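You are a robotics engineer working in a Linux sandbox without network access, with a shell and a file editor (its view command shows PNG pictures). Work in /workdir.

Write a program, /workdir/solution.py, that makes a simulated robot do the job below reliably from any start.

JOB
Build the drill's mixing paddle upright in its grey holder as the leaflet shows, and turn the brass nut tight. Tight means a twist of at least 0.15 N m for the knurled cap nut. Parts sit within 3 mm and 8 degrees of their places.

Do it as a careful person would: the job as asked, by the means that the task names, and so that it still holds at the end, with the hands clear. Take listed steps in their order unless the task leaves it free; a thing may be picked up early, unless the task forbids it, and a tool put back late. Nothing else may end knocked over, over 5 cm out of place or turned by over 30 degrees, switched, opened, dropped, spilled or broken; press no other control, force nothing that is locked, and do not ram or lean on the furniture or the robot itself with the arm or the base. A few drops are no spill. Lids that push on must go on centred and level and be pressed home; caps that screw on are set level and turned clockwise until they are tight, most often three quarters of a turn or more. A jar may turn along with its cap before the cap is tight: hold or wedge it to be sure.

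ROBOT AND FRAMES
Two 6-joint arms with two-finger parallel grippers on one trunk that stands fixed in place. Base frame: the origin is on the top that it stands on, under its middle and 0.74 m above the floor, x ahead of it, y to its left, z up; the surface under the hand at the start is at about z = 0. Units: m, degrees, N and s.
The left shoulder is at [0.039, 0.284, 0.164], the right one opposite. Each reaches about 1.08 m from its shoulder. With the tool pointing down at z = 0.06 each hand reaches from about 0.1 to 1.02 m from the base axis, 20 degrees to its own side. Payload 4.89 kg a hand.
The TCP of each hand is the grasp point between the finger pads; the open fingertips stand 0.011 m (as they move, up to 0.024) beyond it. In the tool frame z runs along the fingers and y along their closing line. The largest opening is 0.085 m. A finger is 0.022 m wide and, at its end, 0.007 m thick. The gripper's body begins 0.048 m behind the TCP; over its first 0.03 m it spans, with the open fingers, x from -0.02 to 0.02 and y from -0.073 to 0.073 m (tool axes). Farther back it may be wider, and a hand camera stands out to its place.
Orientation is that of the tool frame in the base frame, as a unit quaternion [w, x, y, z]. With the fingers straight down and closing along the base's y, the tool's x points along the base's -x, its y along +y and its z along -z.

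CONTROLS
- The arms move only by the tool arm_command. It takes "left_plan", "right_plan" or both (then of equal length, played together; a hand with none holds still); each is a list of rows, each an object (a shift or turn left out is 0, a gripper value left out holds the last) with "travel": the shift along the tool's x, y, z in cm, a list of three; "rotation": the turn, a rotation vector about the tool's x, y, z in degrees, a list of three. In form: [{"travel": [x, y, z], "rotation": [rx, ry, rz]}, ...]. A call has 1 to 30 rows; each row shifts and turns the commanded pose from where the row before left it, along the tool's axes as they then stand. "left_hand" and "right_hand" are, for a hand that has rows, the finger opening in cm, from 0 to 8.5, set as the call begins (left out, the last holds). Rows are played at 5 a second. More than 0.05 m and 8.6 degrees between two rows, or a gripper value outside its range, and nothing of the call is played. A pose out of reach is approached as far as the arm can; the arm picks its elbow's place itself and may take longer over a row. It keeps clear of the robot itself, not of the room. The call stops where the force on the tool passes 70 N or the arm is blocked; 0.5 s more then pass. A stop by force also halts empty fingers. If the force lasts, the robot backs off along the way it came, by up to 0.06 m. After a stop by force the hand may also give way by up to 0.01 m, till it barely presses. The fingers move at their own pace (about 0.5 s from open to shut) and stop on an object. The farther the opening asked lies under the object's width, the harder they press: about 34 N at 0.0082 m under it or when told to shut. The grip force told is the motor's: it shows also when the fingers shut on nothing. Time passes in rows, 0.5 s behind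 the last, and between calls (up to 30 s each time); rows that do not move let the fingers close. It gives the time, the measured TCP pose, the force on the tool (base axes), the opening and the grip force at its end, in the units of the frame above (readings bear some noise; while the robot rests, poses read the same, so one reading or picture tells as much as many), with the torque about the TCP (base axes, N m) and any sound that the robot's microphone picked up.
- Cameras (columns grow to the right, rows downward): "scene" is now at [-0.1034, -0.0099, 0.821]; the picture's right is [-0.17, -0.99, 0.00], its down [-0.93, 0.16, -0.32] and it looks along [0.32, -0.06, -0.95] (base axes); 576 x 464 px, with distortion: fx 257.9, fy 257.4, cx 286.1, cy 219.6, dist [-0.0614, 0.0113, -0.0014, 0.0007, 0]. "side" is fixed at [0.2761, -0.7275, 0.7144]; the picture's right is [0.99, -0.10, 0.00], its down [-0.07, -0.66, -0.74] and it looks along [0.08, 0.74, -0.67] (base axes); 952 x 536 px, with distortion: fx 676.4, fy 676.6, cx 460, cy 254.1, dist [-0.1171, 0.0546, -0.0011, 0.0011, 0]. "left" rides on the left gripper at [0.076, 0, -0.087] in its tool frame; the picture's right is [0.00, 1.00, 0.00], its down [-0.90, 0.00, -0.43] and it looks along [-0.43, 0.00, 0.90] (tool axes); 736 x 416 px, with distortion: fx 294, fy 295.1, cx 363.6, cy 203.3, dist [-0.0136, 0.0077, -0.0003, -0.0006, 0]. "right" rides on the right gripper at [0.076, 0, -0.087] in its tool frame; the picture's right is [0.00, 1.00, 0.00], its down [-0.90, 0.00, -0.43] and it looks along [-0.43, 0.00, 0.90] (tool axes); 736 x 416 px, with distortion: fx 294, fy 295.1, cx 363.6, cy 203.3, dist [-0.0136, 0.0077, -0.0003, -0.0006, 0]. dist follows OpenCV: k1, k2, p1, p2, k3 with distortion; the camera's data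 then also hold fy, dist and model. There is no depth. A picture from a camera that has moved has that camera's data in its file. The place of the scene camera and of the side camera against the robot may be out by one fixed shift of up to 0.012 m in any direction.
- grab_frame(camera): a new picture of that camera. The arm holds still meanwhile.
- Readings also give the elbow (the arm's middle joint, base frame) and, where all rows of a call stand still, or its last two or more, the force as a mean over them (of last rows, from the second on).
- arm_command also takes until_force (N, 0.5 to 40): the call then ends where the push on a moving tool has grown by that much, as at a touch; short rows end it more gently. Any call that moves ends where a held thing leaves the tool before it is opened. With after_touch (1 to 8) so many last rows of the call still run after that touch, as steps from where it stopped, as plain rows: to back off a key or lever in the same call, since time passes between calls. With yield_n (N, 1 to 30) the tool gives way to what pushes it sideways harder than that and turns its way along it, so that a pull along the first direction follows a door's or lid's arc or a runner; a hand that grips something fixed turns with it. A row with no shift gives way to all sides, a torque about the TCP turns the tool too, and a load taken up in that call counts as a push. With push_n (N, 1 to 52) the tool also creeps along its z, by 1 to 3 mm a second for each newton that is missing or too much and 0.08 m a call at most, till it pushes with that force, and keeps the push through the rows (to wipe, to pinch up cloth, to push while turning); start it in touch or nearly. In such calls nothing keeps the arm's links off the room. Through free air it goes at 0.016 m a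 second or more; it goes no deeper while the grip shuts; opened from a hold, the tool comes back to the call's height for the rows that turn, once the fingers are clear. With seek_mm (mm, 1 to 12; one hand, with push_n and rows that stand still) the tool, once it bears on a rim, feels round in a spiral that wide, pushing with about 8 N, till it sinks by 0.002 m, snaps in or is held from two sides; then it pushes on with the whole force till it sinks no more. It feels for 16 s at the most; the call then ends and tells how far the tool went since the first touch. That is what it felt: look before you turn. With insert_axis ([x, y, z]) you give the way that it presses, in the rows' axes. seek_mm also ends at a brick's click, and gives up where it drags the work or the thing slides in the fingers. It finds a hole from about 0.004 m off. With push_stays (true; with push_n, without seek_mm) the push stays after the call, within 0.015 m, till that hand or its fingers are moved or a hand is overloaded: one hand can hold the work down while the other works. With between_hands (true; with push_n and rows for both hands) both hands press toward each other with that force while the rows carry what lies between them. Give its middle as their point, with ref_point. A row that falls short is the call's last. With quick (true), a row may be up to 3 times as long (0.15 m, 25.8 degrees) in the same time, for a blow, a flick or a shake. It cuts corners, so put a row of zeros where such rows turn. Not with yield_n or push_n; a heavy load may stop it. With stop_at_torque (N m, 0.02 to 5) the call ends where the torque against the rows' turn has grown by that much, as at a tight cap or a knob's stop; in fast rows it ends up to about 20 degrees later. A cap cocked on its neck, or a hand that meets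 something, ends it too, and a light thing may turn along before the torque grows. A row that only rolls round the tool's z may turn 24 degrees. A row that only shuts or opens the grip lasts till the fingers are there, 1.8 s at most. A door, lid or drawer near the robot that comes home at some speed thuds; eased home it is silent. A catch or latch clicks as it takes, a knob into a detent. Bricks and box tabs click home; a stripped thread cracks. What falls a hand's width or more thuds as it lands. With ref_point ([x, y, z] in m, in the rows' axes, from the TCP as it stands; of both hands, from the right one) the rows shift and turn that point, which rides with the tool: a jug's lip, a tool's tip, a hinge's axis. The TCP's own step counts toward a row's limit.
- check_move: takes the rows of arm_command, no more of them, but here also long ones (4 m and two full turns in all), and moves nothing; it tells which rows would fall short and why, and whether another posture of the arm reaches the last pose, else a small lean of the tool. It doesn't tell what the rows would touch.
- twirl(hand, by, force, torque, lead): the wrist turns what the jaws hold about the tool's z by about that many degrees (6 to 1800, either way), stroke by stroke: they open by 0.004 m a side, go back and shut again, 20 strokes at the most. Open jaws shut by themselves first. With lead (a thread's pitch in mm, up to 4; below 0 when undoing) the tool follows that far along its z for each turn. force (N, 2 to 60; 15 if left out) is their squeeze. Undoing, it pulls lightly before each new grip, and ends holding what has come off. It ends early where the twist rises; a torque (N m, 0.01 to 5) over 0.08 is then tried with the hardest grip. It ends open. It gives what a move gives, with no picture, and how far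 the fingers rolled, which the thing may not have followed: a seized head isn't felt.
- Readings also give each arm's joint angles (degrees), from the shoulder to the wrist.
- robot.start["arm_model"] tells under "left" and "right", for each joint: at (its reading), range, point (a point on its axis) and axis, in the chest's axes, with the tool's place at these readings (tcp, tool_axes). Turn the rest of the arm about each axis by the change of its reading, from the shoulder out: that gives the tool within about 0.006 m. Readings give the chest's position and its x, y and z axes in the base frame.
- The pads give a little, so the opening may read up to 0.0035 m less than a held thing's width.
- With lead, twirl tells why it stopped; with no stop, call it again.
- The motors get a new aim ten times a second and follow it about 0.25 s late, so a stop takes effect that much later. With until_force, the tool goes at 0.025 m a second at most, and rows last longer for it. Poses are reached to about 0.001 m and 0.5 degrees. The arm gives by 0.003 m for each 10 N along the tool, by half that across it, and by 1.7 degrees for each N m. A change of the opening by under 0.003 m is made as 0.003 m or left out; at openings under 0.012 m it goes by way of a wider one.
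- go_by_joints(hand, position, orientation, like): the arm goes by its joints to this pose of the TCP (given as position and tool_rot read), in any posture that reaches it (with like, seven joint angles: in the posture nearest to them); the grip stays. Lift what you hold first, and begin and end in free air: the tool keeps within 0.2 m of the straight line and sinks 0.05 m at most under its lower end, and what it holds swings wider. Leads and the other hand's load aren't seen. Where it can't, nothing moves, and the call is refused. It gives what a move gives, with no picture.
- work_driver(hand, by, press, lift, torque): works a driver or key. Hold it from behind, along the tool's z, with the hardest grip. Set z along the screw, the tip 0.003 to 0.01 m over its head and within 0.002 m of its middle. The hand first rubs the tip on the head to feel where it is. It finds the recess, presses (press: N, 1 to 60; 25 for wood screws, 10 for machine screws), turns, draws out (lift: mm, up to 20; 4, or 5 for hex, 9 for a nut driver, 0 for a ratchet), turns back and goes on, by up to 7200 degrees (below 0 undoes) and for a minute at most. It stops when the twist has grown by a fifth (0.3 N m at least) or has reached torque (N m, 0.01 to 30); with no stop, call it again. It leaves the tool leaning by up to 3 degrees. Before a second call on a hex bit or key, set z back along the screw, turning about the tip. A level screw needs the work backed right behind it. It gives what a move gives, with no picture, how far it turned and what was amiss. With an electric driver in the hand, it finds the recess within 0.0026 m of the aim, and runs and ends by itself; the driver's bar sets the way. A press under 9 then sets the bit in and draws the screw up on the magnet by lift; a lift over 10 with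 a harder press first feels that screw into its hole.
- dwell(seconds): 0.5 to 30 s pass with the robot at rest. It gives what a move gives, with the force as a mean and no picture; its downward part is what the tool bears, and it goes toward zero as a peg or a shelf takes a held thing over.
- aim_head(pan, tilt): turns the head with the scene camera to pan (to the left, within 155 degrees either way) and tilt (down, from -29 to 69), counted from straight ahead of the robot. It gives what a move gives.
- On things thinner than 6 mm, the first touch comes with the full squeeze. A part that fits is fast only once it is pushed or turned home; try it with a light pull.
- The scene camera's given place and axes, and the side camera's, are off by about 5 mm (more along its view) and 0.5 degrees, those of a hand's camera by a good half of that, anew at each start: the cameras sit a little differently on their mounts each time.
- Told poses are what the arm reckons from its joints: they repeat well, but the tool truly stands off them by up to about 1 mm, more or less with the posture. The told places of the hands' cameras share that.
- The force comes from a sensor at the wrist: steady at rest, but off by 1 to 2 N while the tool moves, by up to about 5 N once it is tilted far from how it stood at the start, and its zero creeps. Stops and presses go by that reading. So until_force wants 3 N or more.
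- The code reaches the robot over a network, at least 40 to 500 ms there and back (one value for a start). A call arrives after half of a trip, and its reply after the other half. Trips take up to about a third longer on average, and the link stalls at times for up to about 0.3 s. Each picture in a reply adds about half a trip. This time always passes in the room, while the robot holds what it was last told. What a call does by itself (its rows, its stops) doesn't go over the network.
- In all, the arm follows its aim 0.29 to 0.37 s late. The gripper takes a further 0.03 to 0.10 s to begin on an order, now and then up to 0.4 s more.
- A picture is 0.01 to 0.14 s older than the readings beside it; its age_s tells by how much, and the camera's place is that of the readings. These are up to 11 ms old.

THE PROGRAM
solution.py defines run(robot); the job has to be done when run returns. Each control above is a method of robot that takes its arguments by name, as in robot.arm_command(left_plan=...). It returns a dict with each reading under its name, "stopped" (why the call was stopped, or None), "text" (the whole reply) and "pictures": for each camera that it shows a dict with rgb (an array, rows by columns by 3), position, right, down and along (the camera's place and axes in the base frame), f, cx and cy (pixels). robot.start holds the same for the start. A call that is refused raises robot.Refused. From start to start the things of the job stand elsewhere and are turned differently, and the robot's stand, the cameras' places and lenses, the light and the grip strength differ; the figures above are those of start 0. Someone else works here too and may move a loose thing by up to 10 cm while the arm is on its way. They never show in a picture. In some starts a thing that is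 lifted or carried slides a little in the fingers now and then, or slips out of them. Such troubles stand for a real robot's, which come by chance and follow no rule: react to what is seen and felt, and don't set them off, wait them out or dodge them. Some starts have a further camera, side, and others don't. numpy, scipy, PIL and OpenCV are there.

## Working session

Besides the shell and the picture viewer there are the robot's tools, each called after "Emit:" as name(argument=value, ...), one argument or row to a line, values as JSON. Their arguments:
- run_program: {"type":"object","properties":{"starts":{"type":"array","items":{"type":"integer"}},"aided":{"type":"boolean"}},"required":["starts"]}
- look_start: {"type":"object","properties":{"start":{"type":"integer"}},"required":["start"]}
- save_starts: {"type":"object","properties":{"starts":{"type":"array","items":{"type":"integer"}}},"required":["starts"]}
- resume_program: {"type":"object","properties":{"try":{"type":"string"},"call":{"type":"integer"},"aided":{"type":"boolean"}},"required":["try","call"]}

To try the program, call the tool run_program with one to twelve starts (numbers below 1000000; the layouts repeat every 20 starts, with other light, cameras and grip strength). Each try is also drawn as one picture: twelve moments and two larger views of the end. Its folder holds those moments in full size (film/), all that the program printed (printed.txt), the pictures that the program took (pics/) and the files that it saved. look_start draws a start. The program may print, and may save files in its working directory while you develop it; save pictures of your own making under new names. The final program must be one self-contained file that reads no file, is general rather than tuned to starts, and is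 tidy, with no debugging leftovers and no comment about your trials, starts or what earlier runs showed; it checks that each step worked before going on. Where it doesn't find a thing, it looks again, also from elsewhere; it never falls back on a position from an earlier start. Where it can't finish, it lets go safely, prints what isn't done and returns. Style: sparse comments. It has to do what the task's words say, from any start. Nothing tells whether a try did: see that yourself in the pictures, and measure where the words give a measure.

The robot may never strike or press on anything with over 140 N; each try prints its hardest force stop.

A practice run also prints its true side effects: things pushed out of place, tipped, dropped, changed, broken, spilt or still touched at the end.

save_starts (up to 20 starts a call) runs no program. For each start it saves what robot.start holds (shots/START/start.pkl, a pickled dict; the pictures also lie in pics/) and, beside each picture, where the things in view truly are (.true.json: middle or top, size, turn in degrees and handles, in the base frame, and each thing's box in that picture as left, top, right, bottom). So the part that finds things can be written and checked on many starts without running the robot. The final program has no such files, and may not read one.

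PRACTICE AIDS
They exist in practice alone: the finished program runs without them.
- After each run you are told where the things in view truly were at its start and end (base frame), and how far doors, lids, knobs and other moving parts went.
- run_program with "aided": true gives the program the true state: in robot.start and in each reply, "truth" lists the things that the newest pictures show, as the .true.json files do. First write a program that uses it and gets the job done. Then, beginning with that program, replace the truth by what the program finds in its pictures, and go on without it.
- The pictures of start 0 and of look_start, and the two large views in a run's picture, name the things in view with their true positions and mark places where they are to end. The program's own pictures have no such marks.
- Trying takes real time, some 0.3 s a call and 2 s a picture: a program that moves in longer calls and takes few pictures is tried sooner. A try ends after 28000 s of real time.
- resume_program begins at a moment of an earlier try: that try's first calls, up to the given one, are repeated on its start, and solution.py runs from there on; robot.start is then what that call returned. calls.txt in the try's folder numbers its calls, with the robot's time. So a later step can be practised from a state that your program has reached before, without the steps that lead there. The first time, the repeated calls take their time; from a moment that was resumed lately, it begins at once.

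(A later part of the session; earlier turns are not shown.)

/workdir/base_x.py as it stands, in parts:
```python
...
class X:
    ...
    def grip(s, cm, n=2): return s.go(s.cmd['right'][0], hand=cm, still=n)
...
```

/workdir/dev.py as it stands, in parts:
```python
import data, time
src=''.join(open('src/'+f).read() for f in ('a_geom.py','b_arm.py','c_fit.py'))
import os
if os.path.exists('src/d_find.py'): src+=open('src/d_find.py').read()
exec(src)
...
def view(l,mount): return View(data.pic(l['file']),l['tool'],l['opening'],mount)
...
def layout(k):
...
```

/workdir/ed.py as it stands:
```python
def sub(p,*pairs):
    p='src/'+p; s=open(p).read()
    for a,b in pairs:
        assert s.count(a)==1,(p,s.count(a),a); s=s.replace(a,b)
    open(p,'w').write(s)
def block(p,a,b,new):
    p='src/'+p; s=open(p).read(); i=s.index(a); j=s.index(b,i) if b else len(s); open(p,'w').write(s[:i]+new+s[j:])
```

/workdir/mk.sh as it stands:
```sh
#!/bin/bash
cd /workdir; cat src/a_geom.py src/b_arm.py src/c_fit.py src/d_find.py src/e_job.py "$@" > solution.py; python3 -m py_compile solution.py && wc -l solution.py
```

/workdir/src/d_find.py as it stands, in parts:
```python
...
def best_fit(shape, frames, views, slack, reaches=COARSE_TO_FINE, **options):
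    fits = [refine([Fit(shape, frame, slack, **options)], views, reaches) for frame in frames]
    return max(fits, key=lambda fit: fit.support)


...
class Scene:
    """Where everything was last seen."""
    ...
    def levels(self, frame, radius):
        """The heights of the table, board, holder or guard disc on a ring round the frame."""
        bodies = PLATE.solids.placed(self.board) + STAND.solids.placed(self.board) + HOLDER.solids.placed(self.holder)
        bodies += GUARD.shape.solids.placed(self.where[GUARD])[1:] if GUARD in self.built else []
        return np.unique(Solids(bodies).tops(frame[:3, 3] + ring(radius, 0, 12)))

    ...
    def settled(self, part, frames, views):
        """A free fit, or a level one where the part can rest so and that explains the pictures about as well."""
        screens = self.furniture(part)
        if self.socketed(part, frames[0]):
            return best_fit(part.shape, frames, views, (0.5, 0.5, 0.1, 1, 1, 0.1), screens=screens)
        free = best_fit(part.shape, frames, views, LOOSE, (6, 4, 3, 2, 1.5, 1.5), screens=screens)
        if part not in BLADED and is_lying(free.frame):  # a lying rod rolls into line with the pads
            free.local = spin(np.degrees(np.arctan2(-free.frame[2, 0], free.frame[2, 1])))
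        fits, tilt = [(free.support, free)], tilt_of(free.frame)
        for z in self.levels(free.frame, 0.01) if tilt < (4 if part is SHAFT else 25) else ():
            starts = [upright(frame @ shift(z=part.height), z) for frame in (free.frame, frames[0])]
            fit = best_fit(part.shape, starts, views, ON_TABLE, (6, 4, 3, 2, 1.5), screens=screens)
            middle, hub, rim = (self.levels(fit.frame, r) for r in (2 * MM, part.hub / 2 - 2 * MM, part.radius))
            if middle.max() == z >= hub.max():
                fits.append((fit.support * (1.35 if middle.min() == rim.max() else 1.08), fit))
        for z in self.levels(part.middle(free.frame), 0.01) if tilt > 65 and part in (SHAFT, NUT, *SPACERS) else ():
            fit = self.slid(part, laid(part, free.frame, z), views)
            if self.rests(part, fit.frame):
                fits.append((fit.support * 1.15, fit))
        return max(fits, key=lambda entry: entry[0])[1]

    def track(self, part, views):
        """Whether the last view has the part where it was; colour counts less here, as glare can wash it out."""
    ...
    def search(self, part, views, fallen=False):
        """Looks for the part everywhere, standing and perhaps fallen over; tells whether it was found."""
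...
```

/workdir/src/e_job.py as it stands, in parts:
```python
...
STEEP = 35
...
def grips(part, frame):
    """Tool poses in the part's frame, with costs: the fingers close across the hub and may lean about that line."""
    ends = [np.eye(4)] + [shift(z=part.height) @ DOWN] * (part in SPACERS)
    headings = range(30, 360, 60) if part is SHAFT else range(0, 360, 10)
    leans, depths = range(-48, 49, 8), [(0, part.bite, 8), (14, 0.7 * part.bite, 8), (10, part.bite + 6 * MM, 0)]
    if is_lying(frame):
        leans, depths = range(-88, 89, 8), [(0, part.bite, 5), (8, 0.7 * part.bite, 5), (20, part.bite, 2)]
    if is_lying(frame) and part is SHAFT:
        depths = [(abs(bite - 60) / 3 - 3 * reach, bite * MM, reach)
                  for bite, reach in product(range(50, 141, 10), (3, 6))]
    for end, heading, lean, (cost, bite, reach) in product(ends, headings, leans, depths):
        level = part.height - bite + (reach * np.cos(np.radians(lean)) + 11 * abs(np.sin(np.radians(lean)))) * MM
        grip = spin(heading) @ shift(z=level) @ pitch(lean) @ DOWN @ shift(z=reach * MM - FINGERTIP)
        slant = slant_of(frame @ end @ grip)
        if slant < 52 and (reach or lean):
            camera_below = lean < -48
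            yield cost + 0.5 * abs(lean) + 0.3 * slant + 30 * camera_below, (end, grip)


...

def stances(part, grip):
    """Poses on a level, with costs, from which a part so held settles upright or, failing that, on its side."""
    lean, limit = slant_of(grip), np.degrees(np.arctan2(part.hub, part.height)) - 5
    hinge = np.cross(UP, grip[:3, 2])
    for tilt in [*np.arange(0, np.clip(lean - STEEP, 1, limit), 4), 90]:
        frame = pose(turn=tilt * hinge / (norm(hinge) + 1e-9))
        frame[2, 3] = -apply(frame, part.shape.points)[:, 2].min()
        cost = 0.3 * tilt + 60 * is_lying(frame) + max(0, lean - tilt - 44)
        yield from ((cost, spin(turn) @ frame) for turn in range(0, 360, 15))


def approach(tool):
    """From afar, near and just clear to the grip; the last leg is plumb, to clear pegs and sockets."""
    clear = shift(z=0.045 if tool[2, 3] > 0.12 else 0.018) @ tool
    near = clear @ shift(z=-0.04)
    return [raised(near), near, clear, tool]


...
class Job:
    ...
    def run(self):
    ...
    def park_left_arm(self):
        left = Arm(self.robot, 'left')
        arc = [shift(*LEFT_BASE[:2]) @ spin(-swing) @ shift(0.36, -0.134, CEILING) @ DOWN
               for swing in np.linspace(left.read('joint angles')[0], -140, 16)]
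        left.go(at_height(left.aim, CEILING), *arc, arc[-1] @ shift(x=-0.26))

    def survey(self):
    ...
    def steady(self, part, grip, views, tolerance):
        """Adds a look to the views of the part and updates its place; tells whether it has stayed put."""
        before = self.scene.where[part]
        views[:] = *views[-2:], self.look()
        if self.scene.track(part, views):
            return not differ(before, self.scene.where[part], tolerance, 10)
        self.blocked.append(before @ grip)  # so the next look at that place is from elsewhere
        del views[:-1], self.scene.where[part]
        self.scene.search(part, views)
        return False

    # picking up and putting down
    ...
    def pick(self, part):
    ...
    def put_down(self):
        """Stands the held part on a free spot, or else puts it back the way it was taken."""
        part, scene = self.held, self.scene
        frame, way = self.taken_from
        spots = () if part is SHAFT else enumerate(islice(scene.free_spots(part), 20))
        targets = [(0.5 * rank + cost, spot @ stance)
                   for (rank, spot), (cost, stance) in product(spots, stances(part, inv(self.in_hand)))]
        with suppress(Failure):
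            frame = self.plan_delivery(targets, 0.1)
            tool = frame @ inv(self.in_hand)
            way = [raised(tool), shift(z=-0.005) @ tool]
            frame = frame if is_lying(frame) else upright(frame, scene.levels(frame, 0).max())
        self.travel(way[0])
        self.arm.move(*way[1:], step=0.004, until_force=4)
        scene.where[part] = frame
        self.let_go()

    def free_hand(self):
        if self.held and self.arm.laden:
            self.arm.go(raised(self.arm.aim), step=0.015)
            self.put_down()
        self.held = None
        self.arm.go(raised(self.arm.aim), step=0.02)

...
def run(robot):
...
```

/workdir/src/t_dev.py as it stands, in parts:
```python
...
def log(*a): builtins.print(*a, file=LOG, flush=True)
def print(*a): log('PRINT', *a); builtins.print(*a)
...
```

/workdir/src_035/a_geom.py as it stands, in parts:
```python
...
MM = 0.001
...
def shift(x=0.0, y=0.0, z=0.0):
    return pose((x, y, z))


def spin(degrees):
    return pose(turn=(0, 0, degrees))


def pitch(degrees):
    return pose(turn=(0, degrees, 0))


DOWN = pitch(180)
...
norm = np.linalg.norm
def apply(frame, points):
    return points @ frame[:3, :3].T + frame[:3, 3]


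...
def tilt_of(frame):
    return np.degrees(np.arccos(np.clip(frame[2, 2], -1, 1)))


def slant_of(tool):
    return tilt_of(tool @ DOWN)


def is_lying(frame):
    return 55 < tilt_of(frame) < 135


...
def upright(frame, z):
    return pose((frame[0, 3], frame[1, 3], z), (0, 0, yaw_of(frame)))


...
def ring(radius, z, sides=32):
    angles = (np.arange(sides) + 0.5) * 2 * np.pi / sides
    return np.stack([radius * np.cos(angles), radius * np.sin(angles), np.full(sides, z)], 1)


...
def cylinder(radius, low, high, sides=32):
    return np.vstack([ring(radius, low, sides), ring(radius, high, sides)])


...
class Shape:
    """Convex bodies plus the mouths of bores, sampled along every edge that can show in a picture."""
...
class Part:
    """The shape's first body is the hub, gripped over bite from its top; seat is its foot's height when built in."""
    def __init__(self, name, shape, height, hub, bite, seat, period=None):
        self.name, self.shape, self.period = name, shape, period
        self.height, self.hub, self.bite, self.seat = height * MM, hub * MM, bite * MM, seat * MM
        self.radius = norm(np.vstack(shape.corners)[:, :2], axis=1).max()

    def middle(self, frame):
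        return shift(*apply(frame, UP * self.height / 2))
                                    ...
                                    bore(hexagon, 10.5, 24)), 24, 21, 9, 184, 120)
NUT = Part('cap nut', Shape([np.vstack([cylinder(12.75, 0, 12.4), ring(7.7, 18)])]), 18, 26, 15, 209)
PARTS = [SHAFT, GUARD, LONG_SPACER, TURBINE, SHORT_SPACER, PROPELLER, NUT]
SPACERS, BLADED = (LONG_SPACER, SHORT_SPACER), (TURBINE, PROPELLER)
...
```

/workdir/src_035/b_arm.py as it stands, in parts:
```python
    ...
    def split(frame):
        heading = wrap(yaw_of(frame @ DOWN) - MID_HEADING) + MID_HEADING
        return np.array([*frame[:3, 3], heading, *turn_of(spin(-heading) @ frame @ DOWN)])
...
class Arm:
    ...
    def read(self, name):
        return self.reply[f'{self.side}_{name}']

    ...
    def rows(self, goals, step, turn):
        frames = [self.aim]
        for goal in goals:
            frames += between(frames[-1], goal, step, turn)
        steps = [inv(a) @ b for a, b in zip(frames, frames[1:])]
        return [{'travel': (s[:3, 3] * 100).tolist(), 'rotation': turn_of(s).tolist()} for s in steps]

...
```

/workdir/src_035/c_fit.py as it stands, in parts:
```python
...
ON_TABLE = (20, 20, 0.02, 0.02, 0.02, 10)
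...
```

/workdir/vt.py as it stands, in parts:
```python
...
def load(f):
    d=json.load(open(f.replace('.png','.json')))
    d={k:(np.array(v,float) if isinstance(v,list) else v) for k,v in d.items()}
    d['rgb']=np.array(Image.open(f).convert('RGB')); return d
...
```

```bash
cd /workdir && for f in t36.py t43.py t44.py mg.py data.py; do echo "--- $f"; cat $f; done; ls runs | tail -30; nproc
```

```text
--- t36.py
from dev import *
import sys, glob, pickle
from multiprocessing import Pool
def surveys():
    best={}
    for f in sorted(glob.glob('runs/*/log.pkl')):
        d=f[:-8]
        if d<'runs/013' or d[5:8] in ('019','021','022'): continue
        best[int(d.split('start')[1])]=d
    return dict(sorted(best.items()))
def job(kd):
    k,d=kd; L=data.run(d); m=np.eye(4); V=[view(l,m) for l in L[:6]]; T=layout(k%20)
    rec=[]; old=best_fit; merits={}
    g=Scene.__init__.__globals__
    def bf(shape,frames,views,*a,**o):
        f=old(shape,frames,views,*a,**o)
        if shape in (BOARD,LEAFLET,HOLDER): rec.append((shape,f,f.support))
        return f
    g['best_fit']=bf; om=Scene.merit
    def merit(self,p,f,v):
        x=om(self,p,f,v); merits.setdefault(p,[]).append((x,norm((f.frame@shift(z=p.height)-T.where[p]@shift(z=p.height))[:2,3])<0.006)); return x
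    Scene.merit=merit; t=time.time()
    try: s=Scene(V,m)
    except Failure: s=None
    g['best_fit']=old; Scene.merit=om
    out='%3d '%k+('tab %5.2f %5.2f %4.2f wh %5.2f %5.2f %4.2f '%(*s.table,*s.white) if s else 'FAIL ')
    for shape,tf in ((BOARD,T.board),(LEAFLET,T.leaflet),(HOLDER,T.holder)):
        f=[r for r in rec if r[0] is shape][-1]; out+='| %.2f>%.2f %2.0f '%(f[2],f[1].support,norm((f[1].frame-tf)[:2,3])*1000)
    if s:
        out+='|'
        for p in PARTS[1:]:
            good=max([x for x,ok in merits.get(p,[]) if ok],default=0); bad=max([x for x,ok in merits.get(p,[]) if not ok],default=0)
            out+=' %.2f'%good+('/%.2f'%bad if bad>0.2 else '')
        lab=s.read_label(V); out+=' lab %d %d'%(lab,abs(wrap(yaw_of(s.holder)-yaw_of(T.holder)))<10)
    return out
if __name__=='__main__':
    S=surveys(); ks=[int(a) for a in sys.argv[1:]] or list(S)
    for o in Pool(2).imap(job,[(k,S[k]) for k in ks]): print(o,flush=True)
--- t43.py
from dev import *
import pickle
from multiprocessing import Pool
BY={p.name:p for p in PARTS}
R=pickle.load(open('steady.pkl','rb'))
def one(r):
    p=BY[r['part']]; v=view(r['look'],r['mount']); sc=layout(r['layout']); sc.white=r['white']; sc.holder=r['holder']
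    sc.where={q:f for q,f in sc.where.items() if PARTS.index(q)>PARTS.index(p)}
    for q in PARTS[:PARTS.index(p)]: sc.where[q]=sc.holder@shift(z=q.seat); sc.built.append(q)
    fit=refine([Fit(p.shape,r['frame'],ON_TABLE,screens=sc.furniture(p))],[v],(1.5,))
    return fit.support, sc.merit(p,fit,[v])
if __name__=='__main__':
    with Pool(2) as P: S=np.array(P.map(one,R))
    pickle.dump(S,open('steady_s.pkl','wb'))
    for p in PARTS[1:]:
        idx=[i for i,r in enumerate(R) if r['part']==p.name]
        ok=[i for i in idx if R[i]['ok']]; no=[i for i in idx if not R[i]['ok']]
        print(p.name,len(ok),'support',np.sort(S[ok,0])[:5],'colour',np.sort(S[ok,1]/S[ok,0])[:6],'merit',np.sort(S[ok,1])[:6])
        if no: print('    lost',len(no),'support',np.sort(S[no,0])[::-1][:6],'merit',np.sort(S[no,1])[::-1][:6])
--- t44.py
# replays the single-view searches of the failed tries, and every survey's search merits
from dev import *
import pickle
BY={p.name:p for p in PARTS}
R=[r for r in pickle.load(open('steady.pkl','rb')) if r['run'] in('runs/035_start217','runs/035_start237') and r['part']=='cap nut']
for r in R[::4]:
    p=NUT; v=view(r['look'],r['mount']); sc=layout(17); sc.white=r['white']; sc.holder=r['holder']; t=sc.where[NUT]; sc.where={}
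    for q in PARTS[:6]: sc.where[q]=sc.holder@shift(z=q.seat); sc.built.append(q)
    sc.where[p]=t; tr=sc.track(p,[v]); del sc.where[p]
    f=sc.search(p,[v]); print(r['run'][-3:],r['frame'][:2,3]*1e3,'track at true place',tr,'search',f and sc.where[p][:3,3]*1e3)
--- mg.py
import sys,glob,re,collections
M=collections.defaultdict(list)
for n in sys.argv[1:]:
  for d in glob.glob('runs/%s_start*'%n):
    k=d.split('start')[1]; part=None
    for l in open(d+'/log.txt'):
        if l.startswith('plan_pick =='): part=l.split('== ')[1].split(' lean')[0]
        m=re.match(r'  held support (\S+)',l)
        if m: M['held '+part].append((float(m[1]),k))
        m=re.match(r'  margin (\S+ \S+) (\S+)',l)
        if m: M[m[1]].append((float(m[2]),k))
for k in sorted(M): print(k,len(M[k]),' '.join('%.2f@%s'%x for x in sorted(M[k])[:5]))
--- data.py
import glob, pickle, json, numpy as np
from PIL import Image
def run(d):
    L=pickle.load(open(d+'/log.pkl','rb')); F=[f for f in sorted(glob.glob(d+'/pics/*_right.png'),key=lambda f:int(f.split('/')[-1].split('_')[0])) if '/000_' not in f]
    for l,f in zip(L,F): l['file']=f; l['T']={t['name']:t for t in l['truth'] or []}
    return L
def pic(f):
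    d=json.load(open(f.replace('.png','.json'))); d['rgb']=np.array(Image.open(f).convert('RGB')); return d
def runs():
    best={}
    for d in sorted(glob.glob('runs/01[012]_start*')): best[int(d.split('start')[1])]=d
    return dict(sorted(best.items()))
def get(L,tag): return [l for l in L if l['tag']==tag]
035_start202
035_start206
035_start210
035_start213
035_start217
035_start219
035_start222
035_start226
035_start230
035_start233
035_start237
035_start239
036_start217
036_start237
036_start241
036_start244
036_start247
036_start252
036_start255
036_start256
036_start257
036_start258
036_start277
037_start11
037_start148
037_start16
037_start217
037_start244
037_start44
037_start9
2
```

```bash
cd /workdir && cp -r src src_037 && grep -n "cap nut\|PRINT\|FAILED" runs/037_start11/log.txt | cut -c1-170 | head -50; grep -l "DROP cap nut" runs/*/log.txt | head -40; python3 - <<'E'
import pickle
R=pickle.load(open('steady.pkl','rb')); print(len(R), R[0].keys())
E
```

```text
19:search cap nut  True c [  79.5 -156.3    9. ] yaw 0.2 tilt 0.0 | 
234:plan_pick == cap nut lean 16 z 28.6
237:track cap nut True c [  79.7 -155.7    9. ] yaw 0.3 tilt 0.0 | 
240:track cap nut True c [  79.9 -156.1    9. ] yaw -1.6 tilt 0.0 | 
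245:PRINT cap nut: the right arm was held up: stopped in row 6 (right hand): the held thing left the tool; the commanded pose is now the measured one; trying again
250:fit_built cap nut False | 
255:fit_built cap nut False | 
268:search cap nut fallen True c [  42.5 -205.7    9. ] yaw 102.9 tilt 180.0 | 
269:plan_pick == cap nut lean 156 z -11.1
272:track cap nut True c [  42.5 -205.2    9. ] yaw 100.6 tilt 180.0 | 
275:track cap nut True c [  42.7 -205.4    9. ] yaw 93.5 tilt 180.0 | 
280:PRINT cap nut: it has to be stood up and taken from above; trying again
290:plan_pick == cap nut lean 156 z -11.1
293:track cap nut True c [  41.6 -205.6    9. ] yaw 90.2 tilt 180.0 | 
296:track cap nut True c [  41.5 -206.1    9. ] yaw 82.7 tilt 180.0 | 
301:PRINT cap nut: it has to be stood up and taken from above; trying again
310:plan_pick == cap nut lean 156 z -11.1
313:track cap nut True c [  40.9 -200.5    9. ] yaw 85.4 tilt 180.0 | 
316:track cap nut False c [  40.9 -200.5    9. ] yaw 85.4 tilt 180.0 | 
317:search cap nut  True c [  37.7 -194.7    9. ] yaw 0.5 tilt 0.0 | 
318:plan_pick == cap nut lean 24 z 28.9
321:track cap nut True c [  37.8 -194.7    9. ] yaw 0.2 tilt 0.0 | 
324:track cap nut True c [  38.4 -194.6    9. ] yaw -1.2 tilt 0.0 | 
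396:PRINT cap nut: it does not go on; trying again
406:plan_pick == cap nut lean 0 z 26.5
409:track cap nut True c [214.6 238.2   9. ] yaw 45.2 tilt 0.0 | 
412:track cap nut False c [214.6 238.2   9. ] yaw 45.2 tilt 0.0 | 
413:search cap nut  False  | 
426:search cap nut fallen True c [214.7 237.6   9. ] yaw -80.0 tilt 180.0 | 
427:plan_pick == cap nut lean 180 z -8.5
430:track cap nut True c [214.4 237.2   9. ] yaw -170.3 tilt 180.0 | 
433:track cap nut True c [214.6 236.6   9. ] yaw 168.6 tilt 180.0 | 
438:PRINT cap nut: it has to be stood up and taken from above; trying again
448:plan_pick == cap nut lean 180 z -8.5
451:track cap nut True c [213.9 237.6   9. ] yaw 175.4 tilt 180.0 | 
454:track cap nut True c [213.7 237.    9. ] yaw 167.9 tilt 180.0 | 
459:PRINT cap nut: it has to be stood up and taken from above; trying again
469:plan_pick == cap nut lean 180 z -8.5
472:track cap nut True c [213.4 236.3   9. ] yaw 173.4 tilt 180.0 | 
475:track cap nut True c [213.2 235.8   9. ] yaw 174.7 tilt 180.0 | 
480:PRINT Stopped: it has to be stood up and taken from above. Not done: cap nut, tightening the nut
runs/020_start0/log.txt
runs/020_start1/log.txt
runs/020_start3/log.txt
runs/020_start4/log.txt
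runs/020_start9/log.txt
runs/022_start0/log.txt
runs/024_start12/log.txt
runs/024_start13/log.txt
runs/024_start4/log.txt
1458 dict_keys(['run', 'look', 'mount', 'white', 'part', 'ok', 'frame', 'holder', 'layout'])
```

```bash
cd /workdir && grep -h "cap nut" runs/02[024]_start*/log.txt | grep "search cap nut fallen" | cut -c1-200; cat > t52.py <<'E'
from dev import *
import re, pickle
d='runs/037_start11'; L=data.run(d); look=None; rows=[]
for l in open(d+'/log.txt'):
    m=re.match(r'   #\d+ look (\d+)',l)
    if m: look=int(m[1])
    m=re.match(r'track cap nut (\w+) c \[(.*?)\]',l)
    if m: rows.append((look,np.array(m[2].split(),float)*MM))
flip=[(view(L[i],L[i]['mount']),shift(*c[:2]),i) for i,c in rows[2:]]
R=[r for r in pickle.load(open('steady.pkl','rb')) if r['part']=='cap nut' and r['ok'] and tilt_of(r['frame'])<5]
up=[(view(r['look'],r['mount']),r['frame'],r['run']) for r in R[::3]]
def hyp(shape,v,f):
    a=best_fit(shape,[f],[v],ON_TABLE); b=best_fit(shape,[f@shift(z=NUT.height)@DOWN],[v],ON_TABLE,pivot=f)
    return a.support,b.support
for r in (0,3.0,3.4,3.8,4.2):
    shape=Shape([np.vstack([cylinder(12.75, 0, 12.4), ring(7.7, 18)])],[(ring(r,0),-1)] if r else [])
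    F=np.array([hyp(shape,v,f) for v,f,_ in flip]); U=np.array([hyp(shape,v,f) for v,f,_ in up])
    print(r,'flip: up',F[:,0],'\n   down',F[:,1],'\n  ratio',np.sort(F[:,1]/F[:,0]),'\n  upright ratio',len(U),np.sort(U[:,1]/U[:,0])[::-1][:14])
E
python3 t52.py
```

```text
search cap nut fallen False  | true c [ 179. -139.    9.] yaw 67.0 tilt 0
search cap nut fallen False  | true c [ 179. -139.    9.] yaw 67.0 tilt 0
search cap nut fallen True c [162.7 -52.8  17. ] yaw -2.6 tilt 0.0 | true c [163. -53.  17.] yaw 63.0 tilt 0
search cap nut fallen True c [204.4  68.4  17. ] yaw -83.4 tilt 177.9 | true c [204.  69.  17.] yaw 100.0 tilt 180
search cap nut fallen True c [204.4  68.5  17. ] yaw -53.3 tilt 179.4 | true c [204.  69.  17.] yaw 100.0 tilt 180
search cap nut fallen True c [204.3  68.4  17. ] yaw -139.0 tilt 177.9 | true c [204.  69.  17.] yaw 100.0 tilt 180
search cap nut fallen True c [204.3  68.3  17.7] yaw -173.4 tilt 178.0 | true c [204.  69.  17.] yaw 100.0 tilt 180
search cap nut fallen True c [204.4  68.5  16.8] yaw -93.9 tilt 178.3 | true c [204.  69.  17.] yaw 100.0 tilt 180
search cap nut fallen True c [204.3  68.3  17.3] yaw -130.6 tilt 178.6 | true c [204.  69.  17.] yaw 100.0 tilt 180
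search cap nut fallen True c [160.4 -32.4  17. ] yaw 4.5 tilt 0.0 | true c [161. -33.  17.] yaw -88.0 tilt 0
search cap nut fallen True c [ 192.8 -355.5   12.9] yaw -24.9 tilt 96.4 | true c [ 194. -350.   13.] yaw 152.0 tilt 90
search cap nut fallen True c [ 192.9 -355.5   12.8] yaw -23.1 tilt 96.5 | true c [ 194. -350.   13.] yaw 152.0 tilt 90
search cap nut fallen True c [ 193.  -355.6   12.7] yaw -24.5 tilt 97.8 | true c [ 194. -350.   13.] yaw 152.0 tilt 90
search cap nut fallen True c [ 192.8 -355.8   12.8] yaw -24.9 tilt 95.9 | true c [ 194. -350.   13.] yaw 152.0 tilt 90
search cap nut fallen True c [ 192.9 -355.8   12.5] yaw -24.4 tilt 97.0 | true c [ 194. -350.   13.] yaw 152.0 tilt 90
search cap nut fallen True c [ 192.9 -355.4   13.1] yaw -24.7 tilt 98.0 | true c [ 194. -350.   13.] yaw 152.0 tilt 90
search cap nut fallen True c [ 192.8 -355.3   13.2] yaw -24.4 tilt 97.0 | true c [ 194. -350.   13.] yaw 152.0 tilt 90
search cap nut fallen True c [ 192.9 -355.3   13.2] yaw -25.0 tilt 97.5 | true c [ 194. -350.   13.] yaw 152.0 tilt 90
search cap nut fallen True c [ 192.7 -355.9   12.8] yaw -23.9 tilt 94.6 | true c [ 194. -350.   13.] yaw 152.0 tilt 90
search cap nut fallen True c [ 192.8 -356.    12.6] yaw -23.1 tilt 94.4 | true c [ 194. -350.   13.] yaw 152.0 tilt 90
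search cap nut fallen True c [ 193.  -355.8   12.9] yaw -23.1 tilt 97.1 | true c [ 194. -350.   13.] yaw 152.0 tilt 90
search cap nut fallen True c [ 184.5 -363.    13.5] yaw -6.5 tilt 91.8 | true c [ 184. -358.   13.] yaw 171.0 tilt 90
search cap nut fallen True c [ 184.4 -363.1   13.4] yaw -8.3 tilt 93.2 | true c [ 184. -358.   13.] yaw 171.0 tilt 90
0 flip: up [0.53 0.55 0.52 0.54 0.36 0.16 0.56 0.58 0.53 0.35 0.43 0.47 0.43 0.44 0.43 0.48] 
   down [0.71 0.66 0.69 0.66 0.41 0.66 0.74 0.65 0.64 0.66 0.49 0.64 0.5  0.6  0.5  0.65] 
  ratio [1.11 1.14 1.15 1.15 1.16 1.2  1.21 1.21 1.32 1.33 1.35 1.36 1.37 1.37 1.87 4.16] 
  upright ratio 111 [1.04 1.02 1.01 1.01 1.01 1.01 1.   1.   1.   1.   1.   1.   1.   1.  ]
3.0 flip: up [0.53 0.55 0.52 0.54 0.36 0.16 0.56 0.58 0.53 0.35 0.43 0.47 0.43 0.44 0.43 0.48] 
   down [0.61 0.51 0.59 0.56 0.35 0.15 0.63 0.6  0.68 0.62 0.58 0.57 0.56 0.54 0.57 0.59] 
  ratio [0.94 0.96 0.96 1.03 1.03 1.13 1.14 1.17 1.21 1.23 1.25 1.29 1.3  1.32 1.36 1.76] 
  upright ratio 111 [0.9  0.87 0.87 0.86 0.86 0.86 0.86 0.85 0.85 0.85 0.85 0.84 0.84 0.84]
3.4 flip: up [0.53 0.55 0.52 0.54 0.36 0.16 0.56 0.58 0.53 0.35 0.43 0.47 0.43 0.44 0.43 0.48] 
   down [0.67 0.57 0.66 0.56 0.34 0.15 0.69 0.62 0.69 0.7  0.6  0.66 0.6  0.63 0.6  0.68] 
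  ratio [0.93 0.94 1.04 1.05 1.06 1.23 1.26 1.27 1.31 1.39 1.39 1.39 1.4  1.44 1.45 1.98] 
  upright ratio 111 [0.9  0.86 0.86 0.86 0.86 0.85 0.85 0.84 0.84 0.84 0.84 0.84 0.83 0.83]
3.8 flip: up [0.53 0.55 0.52 0.54 0.36 0.16 0.56 0.58 0.53 0.35 0.43 0.47 0.43 0.44 0.43 0.48] 
   down [0.74 0.68 0.72 0.64 0.34 0.15 0.75 0.63 0.67 0.69 0.56 0.7  0.57 0.66 0.58 0.7 ] 
  ratio [0.92 0.94 1.08 1.17 1.24 1.28 1.3  1.31 1.33 1.35 1.39 1.4  1.48 1.48 1.53 1.95] 
  upright ratio 111 [0.88 0.85 0.85 0.84 0.84 0.84 0.84 0.84 0.83 0.83 0.83 0.83 0.82 0.82]
4.2 flip: up [0.53 0.55 0.52 0.54 0.36 0.16 0.56 0.58 0.53 0.35 0.43 0.47 0.43 0.44 0.43 0.48] 
   down [0.77 0.74 0.76 0.74 0.35 0.16 0.77 0.71 0.64 0.6  0.53 0.61 0.54 0.58 0.54 0.61] 
  ratio [0.96 1.   1.21 1.22 1.24 1.25 1.25 1.29 1.29 1.32 1.36 1.37 1.38 1.46 1.47 1.69] 
  upright ratio 111 [0.85 0.84 0.84 0.83 0.83 0.82 0.82 0.82 0.82 0.82 0.82 0.82 0.81 0.81]
```

```bash
cd /workdir && cat > t53.py <<'E'
import glob,re,collections
S=collections.defaultdict(list); N=collections.Counter()
for f in sorted(glob.glob('runs/0[23]*_start*/log.txt')):
    txt=open(f).read()
    if 'DROP' in txt: continue
    part=None
    for l in txt.split('\n'):
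        if l.startswith('plan_pick =='): part=l.split('== ')[1].split(' lean')[0]; N[part]+=1
        m=re.match(r'  held support (\S+) slid shift \[(.*?)\]',l)
        if m:
            v=[float(x) for x in m[2].split()]
            if max(map(abs,v))>1.5: S[part].append((f[5:8]+'/'+f.split('start')[1].split('/')[0],v[0],v[2]))
        if l.startswith('PRINT') and 'left the' in l: S[part].append((f[5:8]+'/'+f.split('start')[1].split('/')[0],'OUT'))
for p in N: print(p,N[p],S[p])
E
python3 t53.py
```

```text
shaft 82 [('027/44', -0.8, 20.4), ('033/148', 0.1, 36.1), ('035/217', -1.4, 43.4), ('036/217', 0.3, 34.0), ('037/217', 'OUT')]
splash guard 70 [('027/33', 1.7, 0.0), ('033/125', 1.5, 4.0), ('033/127', 1.8, -0.9), ('033/148', 1.5, 4.9), ('033/160', 1.6, -1.3), ('034/40', 1.0, 2.1), ('035/219', 2.3, -1.8), ('037/244', 1.7, -1.4), ('037/9', 1.0, 3.6)]
long spacer 74 [('033/107', -2.1, 2.3), ('034/140', -2.0, 2.4), ('034/161', -1.9, 2.8), ('035/222', -2.4, 2.5), ('035/237', -1.7, 2.1), ('036/247', -1.5, 2.0), ('036/256', -1.8, 2.2), ('036/258', -1.4, 2.8), ('037/148', -1.8, 1.7)]
turbine 80 [('033/148', 0.6, -2.7), ('033/176', 0.4, -1.7), ('035/206', 1.4, -2.4), ('036/244', 0.1, -2.1)]
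short spacer 67 [('027/33', -0.5, 1.8), ('027/45', -3.1, 3.1), ('033/105', -1.5, 2.2), ('033/120', -1.4, 2.2), ('033/127', -1.3, 1.9), ('033/176', -1.7, 2.2), ('033/195', -1.5, 1.6), ('034/140', -1.5, 2.1), ('034/152', -2.4, 3.3), ('034/165', -1.7, 2.9), ('034/174', -1.3, 1.8), ('035/226', -2.9, 3.2), ('035/230', -1.5, 2.4), ('035/233', 1.9, -1.8), ('036/244', -1.6, 1.9), ('036/252', -3.2, 3.7), ('036/255', -2.0, 2.1), ('036/256', -2.6, 3.8), ('036/257', 1.3, -1.8), ('037/16', -4.4, 4.1), ('037/217', 0.5, -3.1)]
propeller 69 [('035/233', -0.6, 1.7), ('036/252', -1.4, 1.9), ('036/258', -1.1, 2.1)]
cap nut 146 [('027/34', -1.6, 3.0), ('027/39', 'OUT'), ('027/43', 1.7, -1.1), ('033/127', 'OUT'), ('033/176', 0.1, -1.7), ('035/210', 0.7, -1.9), ('035/226', -2.1, 0.7), ('035/226', 2.8, -1.7), ('036/237', -1.2, 2.9), ('036/244', -1.7, 1.7), ('036/252', 'OUT'), ('037/11', 'OUT'), ('037/11', 1.6, -3.2), ('037/11', -0.2, -2.0), ('037/9', 0.2, -1.7), ('037/9', -0.5, 1.9)]
```

```bash
cd /workdir && python3 - <<'E'
from ed import *
sub('a_geom.py',
 ("NUT = Part('cap nut', Shape([np.vstack([cylinder(12.75, 0, 12.4), ring(7.7, 18)])]), 18, 26, 15, 209)",
  "NUT = Part('cap nut', Shape([np.vstack([cylinder(12.75, 0, 12.4), ring(7.7, 18)])], [(ring(4, 0), -1)]),\n           18, 26, 15, 209)"),
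 ("""        self.radius = norm(np.vstack(shape.corners)[:, :2], axis=1).max()
""","""        self.radius = norm(np.vstack(shape.corners)[:, :2], axis=1).max()
        self.flip = shift(z=self.height) @ DOWN
"""))
sub('d_find.py',
 ("""            fit = best_fit(part.shape, starts, views, ON_TABLE, (6, 4, 3, 2, 1.5), screens=screens)
""","""            starts += [starts[0] @ part.flip] * (part is NUT)
            fit = best_fit(part.shape, starts, views, ON_TABLE, (6, 4, 3, 2, 1.5), screens=screens)
"""))
sub('e_job.py',
 ("[shift(z=part.height) @ DOWN] * (part in SPACERS)","[part.flip] * (part in SPACERS)"),
 ("""                  for bite, reach in product(range(50, 141, 10), (3, 6))]
""","""                  for bite, reach in product(range(50, 141, 10), (3, 6))]
    if part is NUT and tilt_of(frame) >= 135:  # taken at a slant, it can be laid on its side
        leans, depths = (-140, -132, 132, 140), [(0, 19 * MM, 3)]
"""),
 ("""        del views[:-1], self.scene.where[part]
        self.scene.search(part, views)
""","""        del views[:-1], self.scene.where[part]
        if tilt_of(before) < 45:
            self.scene.search(part, views)
"""),
 ("frame = frame if is_lying(frame) else upright(frame, scene.levels(frame, 0).max())",
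  "frame = frame if tilt_of(frame) > 55 else upright(frame, scene.levels(frame, 0).max())"))
block('e_job.py','def stances','def approach','''def stances(part, grip):
    """Poses on a level, with costs, from which a part so held settles upright, or else on its side or its head."""
    lean, limit = slant_of(grip), np.degrees(np.arctan2(part.hub, part.height)) - 5
    for tilt in [*np.arange(0, np.clip(lean - STEEP, 1, limit), 4), 90, 180]:
        frame = pitch(tilt) @ spin(-np.degrees(np.arctan2(grip[1, 2], grip[0, 2])))
        frame[2, 3] = -apply(frame, part.shape.points)[:, 2].min()
        cost = 0.3 * tilt + 60 * (tilt // 90) + max(0, lean - tilt - 44)
        yield from ((cost, spin(turn) @ frame) for turn in range(0, 360, 15))


''')
E
./mk.sh src/t_dev.py; cat > t54.py <<'E'
from dev import *
import re, pickle
d='runs/037_start11'; L=data.run(d); look=None; rows=[]
for l in open(d+'/log.txt'):
    m=re.match(r'   #\d+ look (\d+)',l)
    if m: look=int(m[1])
    m=re.match(r'track cap nut (\w+) c \[(.*?)\]',l)
    if m: rows.append((look,np.array(m[2].split(),float)*MM))
RR=pickle.load(open('steady.pkl','rb'))
sc=Scene([view(l,L[8]['mount'].copy()) for l in L[:6]],np.eye(4)); sc.where={}
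for q in PARTS[:6]: sc.where[q]=sc.holder@shift(z=q.seat); sc.built.append(q)
for i,c in rows:
    v=view(L[i],L[i]['mount']); sc.where[NUT]=shift(*c[:2]); t=sc.track(NUT,[v]); a=sc.where.pop(NUT)
    s=sc.search(NUT,[v]); print(i,c*1e3,'track',t,round(tilt_of(a)),'search',s and (round(tilt_of(sc.where[NUT])),sc.where[NUT][:3,3]*1e3))
bad=0;n=0
for r in RR:
    if r['part']!='cap nut' or not r['ok'] or tilt_of(r['frame'])>5: continue
    v=view(r['look'],r['mount']); sc=layout(r['layout']); sc.white=r['white']; sc.holder=r['holder']; sc.where={}
    for q in PARTS[:6]: sc.where[q]=sc.holder@shift(z=q.seat); sc.built.append(q)
    sc.where[NUT]=r['frame']; t=sc.track(NUT,[v]); n+=1
    if not t or tilt_of(sc.where[NUT])>3: bad+=1; print(r['run'],t,tilt_of(sc.where[NUT]))
print(n,bad)
E
python3 t54.py
```

```text
1448 solution.py
39 [  79.7 -155.7    9. ] track True 0 search (0, array([  79.66, -155.72,   -0.  ]))
40 [  79.9 -156.1    9. ] track True 0 search (0, array([  80.05, -156.18,    0.  ]))
49 [  42.5 -205.2    9. ] track True 180 search (180, array([  42.57, -205.18,   18.  ]))
50 [  42.7 -205.4    9. ] track True 180 search (180, array([  42.77, -205.67,   18.  ]))
51 [  41.6 -205.6    9. ] track True 180 search (180, array([  41.55, -205.69,   18.  ]))
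52 [  41.5 -206.1    9. ] track True 180 search (180, array([  41.55, -206.29,   18.  ]))
53 [  40.9 -200.5    9. ] track False 0 search (180, array([  37.83, -194.34,   18.  ]))
54 [  40.9 -200.5    9. ] track False 0 search (180, array([  37.61, -195.08,   18.  ]))
55 [  37.8 -194.7    9. ] track True 180 search (180, array([  38.42, -194.51,   18.  ]))
56 [  38.4 -194.6    9. ] track True 180 search (180, array([  38.14, -194.91,   18.  ]))
61 [214.6 238.2   9. ] track True 180 search (180, array([214.22, 237.02,  18.  ]))
62 [214.6 238.2   9. ] track True 180 search (180, array([214.47, 236.57,  18.  ]))
69 [214.4 237.2   9. ] track True 180 search (180, array([214.57, 237.36,  18.  ]))
70 [214.6 236.6   9. ] track True 180 search (180, array([214.61, 236.58,  18.  ]))
71 [213.9 237.6   9. ] track True 180 search (180, array([214.01, 237.6 ,  18.  ]))
72 [213.7 237.    9. ] track True 180 search (180, array([213.65, 237.02,  18.  ]))
73 [213.4 236.3   9. ] track True 180 search (180, array([213.17, 236.13,  18.  ]))
74 [213.2 235.8   9. ] track True 180 search (180, array([213.23, 235.79,  18.  ]))
runs/018_start25 True 7.420033993998203
runs/020_start1 False 0.0
runs/020_start1 False 0.0
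runs/020_start1 False 0.0
runs/020_start1 False 0.0
runs/020_start1 False 0.0
runs/020_start1 False 0.0
runs/020_start9 False 0.0
runs/034_start165 True 10.79406035501261
331 9
```

```bash
cd /workdir && cat > src/t_flip.py <<'E'

def flip_run(s):
    global grips, stances, rough_grips
    s.park_left_arm(); s.survey()
    g0, s0, r0 = grips, stances, rough_grips
    rough_grips = lambda part, frame: ()
    grips = lambda part, frame: ((c, (e, g)) for c, (e, g) in g0(part, frame) if slant_of(g) > 39 and g[2, 3] < 0.03)
    stances = lambda part, grip: ((c, f) for c, f in s0(part, grip) if is_lying(f))
    s.pick(NUT); s.free_hand(); log('SIDE')
    grips = lambda part, frame: ((c, (e, part.flip @ g)) for c, (e, g) in g0(part, frame @ part.flip))
    stances = lambda part, grip: ((c, f) for c, f in s0(part, grip) if tilt_of(f) > 170)
    s.pick(NUT); s.free_hand(); log('HEAD')
    grips, stances, rough_grips = g0, s0, r0
    del s.scene.where[NUT]
    for k in range(5):
        try: s.pick(NUT)
        except Failure as e: print('fail', e); s.free_hand(); continue
        lean = slant_of(s.in_hand); s.free_hand(); print('lean %.0f -> tilt %.0f' % (lean, tilt_of(s.scene.where[NUT])))
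        if lean < STEEP: break
Job.run = flip_run
E
./mk.sh src/t_dev.py src/t_flip.py; sed -n 240,270p runs/037_start11/log.txt | cut -c1-150; head -3 runs/037_start11/calls.txt | cut -c1-200
```

```text
1468 solution.py
track cap nut True c [  79.9 -156.1    9. ] yaw -1.6 tilt 0.0 | 
   #194 t302  {'until_force': 6} [  79.  -153.7   27.2] tilt 16.2 yaw 128.8 F [0.6, 0.9, 0.1] M [-0.11, 0.06, -0.03] op 0.042 
   #195 t303  {'right_hand': 0} [  79.  -153.7   27.2] tilt 16.2 yaw 128.8 F [0.6, 0.6, 0.0] M [-0.09, 0.07, -0.02] op 0.0255 
   #196 t305   [  77.  -153.    46.9] tilt 16.2 yaw 128.3 F [0.5, 1.4, -0.9] M [-0.19, 0.05, -0.05] op 0.0255 
   #197 t306   [  70.  -144.   265.6] tilt 15.9 yaw 128.4 F [-0.3, 0.5, -0.1] M [-0.07, -0.06, -0.03] op 0.0 heard: thud stopped in row 6 (right hand)
PRINT cap nut: the right arm was held up: stopped in row 6 (right hand): the held thing left the tool; the commanded pose is now the measured one; try
   #198 t308   [  70.1 -144.2  299.7] tilt 16.0 yaw 128.4 F [0.0, 1.3, -0.6] M [-0.18, -0.03, -0.05] op 0.0 
   #200 t311  {'right_hand': 8.5} [ 220.6 -221.9  275.5] tilt 0.3 yaw 128.6 F [0.1, -0.3, 0.0] M [0.04, -0.01, 0.0] op 0.0851 
   #201 look 41
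  margin fit_built cap_nut 0.20
fit_built cap nut False | 
   #203 t319  {'right_hand': 8.5} [ 199.2 -133.3  300.8] tilt 0.3 yaw -101.6 F [0.0, 0.2, 0.0] M [-0.01, -0.03, 0.0] op 0.0851 
   #204 t320  {'right_hand': 8.5} [ 199.5 -133.   275.3] tilt 0.2 yaw -101.4 F [0.2, 0.2, -0.4] M [-0.02, 0.0, 0.0] op 0.0851 
   #205 look 42
  margin fit_built cap_nut 0.11
fit_built cap nut False | 
   #207 t323  {'right_hand': 8.5} [200.2 -80.7 340.2] tilt 0.1 yaw -80.2 F [0.0, -0.1, -0.3] M [0.01, -0.03, -0.02] op 0.0851 
   #208 look 43
   #210 t328  {'right_hand': 8.5} [ 170.2 -169.9  300.4] tilt 0.1 yaw 0.0 F [0.0, 0.3, -0.5] M [-0.03, 0.0, 0.0] op 0.0851 
   #211 look 44
   #213 t332  {'right_hand': 8.5} [169.8 170.  331. ] tilt 0.1 yaw -0.1 F [-0.1, 0.5, -0.3] M [-0.06, -0.03, 0.0] op 0.0851 
   #214 look 45
   #216 t336  {'right_hand': 8.5} [200.2 169.7 281.4] tilt 0.2 yaw 90.0 F [0.2, 0.4, -0.2] M [-0.04, 0.01, 0.01] op 0.0851 
   #217 look 46
   #219 t341  {'right_hand': 8.5} [239.6  99.8 329.8] tilt 0.3 yaw 179.8 F [-0.1, 0.9, -0.1] M [-0.11, -0.02, -0.01] op 0.0851 
   #220 look 47
   #222 t344  {'right_hand': 8.5} [ 239.6 -120.8  279.8] tilt 0.2 yaw 179.8 F [-0.3, 0.9, -0.8] M [-0.14, -0.05, 0.01] op 0.0851 
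   #223 look 48
search cap nut fallen True c [  42.5 -205.7    9. ] yaw 102.9 tilt 180.0 | 
plan_pick == cap nut lean 156 z -11.1
   #225 t353  {'right_hand': 4.2} [  35.6 -181.3  299.9] tilt 24.0 yaw 105.1 F [0.6, 1.7, 0.3] M [-0.18, 0.07, -0.06] op 0.042 
1 6.9 s arm_command
2 10.0 s arm_command
3 11.1 s arm_command
```

Emit:
run_program(
  starts=[0,3,7,11],
  aided=true,
)

```text
start 0: the program ran to its end; ended at 45 s after 22 calls; force stops 0; side effects: none; picture: runs/038_start0/film.png
truly, at the start (base frame, m): paddle holder middle [0.207, -0.211, 0.019], turned -161.0 degrees; paddle shaft middle [0.225, -0.03, 0.114], turned -90.0 degrees; splash guard middle [0.22, 0.171, 0.019], turned -151.0 degrees; long spacer middle [0.23, 0.045, 0.031], turned -90.0 degrees; six-blade turbine middle [0.084, 0.16, 0.02], turned -172.0 degrees; short spacer middle [0.129, 0.015, 0.018], turned -177.0 degrees; three-blade propeller middle [0.14, 0.065, 0.02], turned 8.0 degrees; knurled cap nut middle [0.153, -0.056, 0.017], turned 76.0 degrees; paddle leaflet middle [0.445, 0.029, 0.133], turned -90.0 degrees
truly, at the end (base frame, m): paddle holder middle [0.207, -0.211, 0.019], turned -161.0 degrees; paddle shaft middle [0.225, -0.03, 0.114], turned -90.0 degrees; splash guard middle [0.22, 0.171, 0.019], turned -151.0 degrees; long spacer middle [0.23, 0.045, 0.031], turned -90.0 degrees; six-blade turbine middle [0.084, 0.16, 0.02], turned -172.0 degrees; short spacer middle [0.129, 0.015, 0.018], turned -177.0 degrees; three-blade propeller middle [0.14, 0.065, 0.02], turned 8.0 degrees; knurled cap nut middle [0.153, -0.056, 0.017], turned 76.0 degrees; paddle leaflet middle [0.445, 0.029, 0.133], turned -90.0 degrees; paddle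 parts board middle [0.17, 0.075, 0.02], turned -90.0 degrees
Stopped: the cap nut cannot be reached. Not done: shaft, splash guard, long spacer, turbine, short spacer, propeller, cap nut, tightening the nut

start 3: the program ran to its end; ended at 453 s after 270 calls; force stops 0; side effects: none; picture: runs/038_start3/film.png
truly, at the start (base frame, m): paddle holder middle [0.195, -0.188, 0.019], turned -91.0 degrees; paddle shaft middle [0.225, -0.03, 0.114], turned -90.0 degrees; splash guard middle [0.249, 0.231, 0.017], turned -178.0 degrees; long spacer middle [0.23, 0.045, 0.031], turned -90.0 degrees; six-blade turbine middle [0.109, 0.276, 0.012], turned -175.0 degrees; short spacer middle [0.162, -0.022, 0.018], turned 179.0 degrees; three-blade propeller middle [0.105, 0.077, 0.02], turned -70.0 degrees; knurled cap nut middle [0.079, -0.106, 0.009], turned 99.0 degrees; paddle leaflet middle [0.458, 0.088, 0.133], turned -97.0 degrees
truly, at the end (base frame, m): paddle holder middle [0.195, -0.188, 0.019], turned -91.0 degrees; paddle shaft middle [0.225, -0.03, 0.114], turned -90.0 degrees; splash guard middle [0.249, 0.231, 0.017], turned -178.0 degrees; long spacer middle [0.23, 0.045, 0.031], turned -90.0 degrees; six-blade turbine middle [0.109, 0.276, 0.012], turned -175.0 degrees; short spacer middle [0.162, -0.022, 0.018], turned 179.0 degrees; three-blade propeller middle [0.105, 0.077, 0.02], turned -70.0 degrees; knurled cap nut middle [0.15, 0.161, 0.017], turned -8.0 degrees; paddle parts board middle [0.17, 0.075, 0.02], turned -90.0 degrees; paddle leaflet middle [0.458, 0.088, 0.133], turned -97.0 degrees
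lean 132 -> tilt 90
lean 48 -> tilt 0
lean 8 -> tilt 0
The paddle is built and its nut is tight.

start 7: the program ran to its end; ended at 140 s after 67 calls; force stops 0; side effects: none; picture: runs/038_start7/film.png
truly, at the start (base frame, m): paddle holder middle [0.198, -0.061, 0.019], turned 150.0 degrees; paddle shaft middle [0.225, 0.07, 0.114], turned -90.0 degrees; splash guard middle [0.249, 0.225, 0.019], turned 101.0 degrees; long spacer middle [0.306, 0.117, 0.023], turned 136.0 degrees; six-blade turbine middle [0.193, 0.331, 0.017], turned -155.0 degrees; short spacer middle [0.165, 0.145, 0.018], turned -90.0 degrees; three-blade propeller middle [0.105, 0.177, 0.02], turned -70.0 degrees; knurled cap nut middle [0.168, 0.101, 0.017], turned -58.0 degrees; paddle leaflet middle [0.446, 0.192, 0.133], turned -90.0 degrees; paddle parts board middle [0.17, 0.175, 0.02], turned -90.0 degrees
truly, at the end (base frame, m): paddle holder middle [0.198, -0.061, 0.019], turned 150.0 degrees; paddle shaft middle [0.225, 0.07, 0.114], turned -90.0 degrees; splash guard middle [0.249, 0.225, 0.019], turned 101.0 degrees; long spacer middle [0.306, 0.117, 0.023], turned 136.0 degrees; six-blade turbine middle [0.193, 0.331, 0.017], turned -155.0 degrees; short spacer middle [0.165, 0.145, 0.018], turned -90.0 degrees; three-blade propeller middle [0.105, 0.177, 0.02], turned -70.0 degrees; knurled cap nut middle [0.195, 0.123, 0.021], turned 160.0 degrees; paddle parts board middle [0.17, 0.175, 0.02], turned -90.0 degrees; paddle leaflet middle [0.446, 0.192, 0.133], turned -90.0 degrees
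Stopped: the cap nut cannot be reached. Not done: shaft, splash guard, long spacer, turbine, short spacer, propeller, cap nut, tightening the nut

start 11: the program ran to its end; ended at 846 s after 425 calls; force stops 0; side effects: none; picture: runs/038_start11/film.png
truly, at the start (base frame, m): paddle holder middle [0.19, -0.183, 0.019], turned -101.0 degrees; paddle shaft middle [0.225, -0.03, 0.114], turned -90.0 degrees; splash guard middle [0.238, 0.202, 0.019], turned -123.0 degrees; long spacer middle [0.234, 0.017, 0.031], turned -178.0 degrees; six-blade turbine middle [0.058, 0.183, 0.018], turned -175.0 degrees; short spacer middle [0.163, -0.007, 0.018], turned -138.0 degrees; three-blade propeller middle [0.121, 0.088, 0.02], turned -153.0 degrees; knurled cap nut middle [0.081, -0.156, 0.009], turned -43.0 degrees; paddle leaflet middle [0.454, 0.034, 0.133], turned -93.0 degrees
truly, at the end (base frame, m): paddle holder middle [0.19, -0.183, 0.019], turned -101.0 degrees; paddle shaft middle [0.225, -0.03, 0.114], turned -90.0 degrees; splash guard middle [0.238, 0.202, 0.019], turned -123.0 degrees; long spacer middle [0.234, 0.017, 0.031], turned -178.0 degrees; six-blade turbine middle [0.058, 0.183, 0.018], turned -175.0 degrees; short spacer middle [0.163, -0.007, 0.018], turned -138.0 degrees; three-blade propeller middle [0.121, 0.088, 0.02], turned -153.0 degrees; knurled cap nut middle [0.13, 0.26, 0.009], turned 151.0 degrees; paddle parts board middle [0.17, 0.075, 0.02], turned -90.0 degrees; paddle leaflet middle [0.454, 0.034, 0.133], turned -93.0 degrees
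lean 132 -> tilt 90
fail the right arm was held up: stopped in row 3 (right hand): the held thing left the tool; the commanded pose is now the measured one
fail the right arm was held up: stopped in row 5 (right hand): the held thing left the tool; the commanded pose is now the measured one
lean 0 -> tilt 0
The paddle is built and its nut is tight.
```

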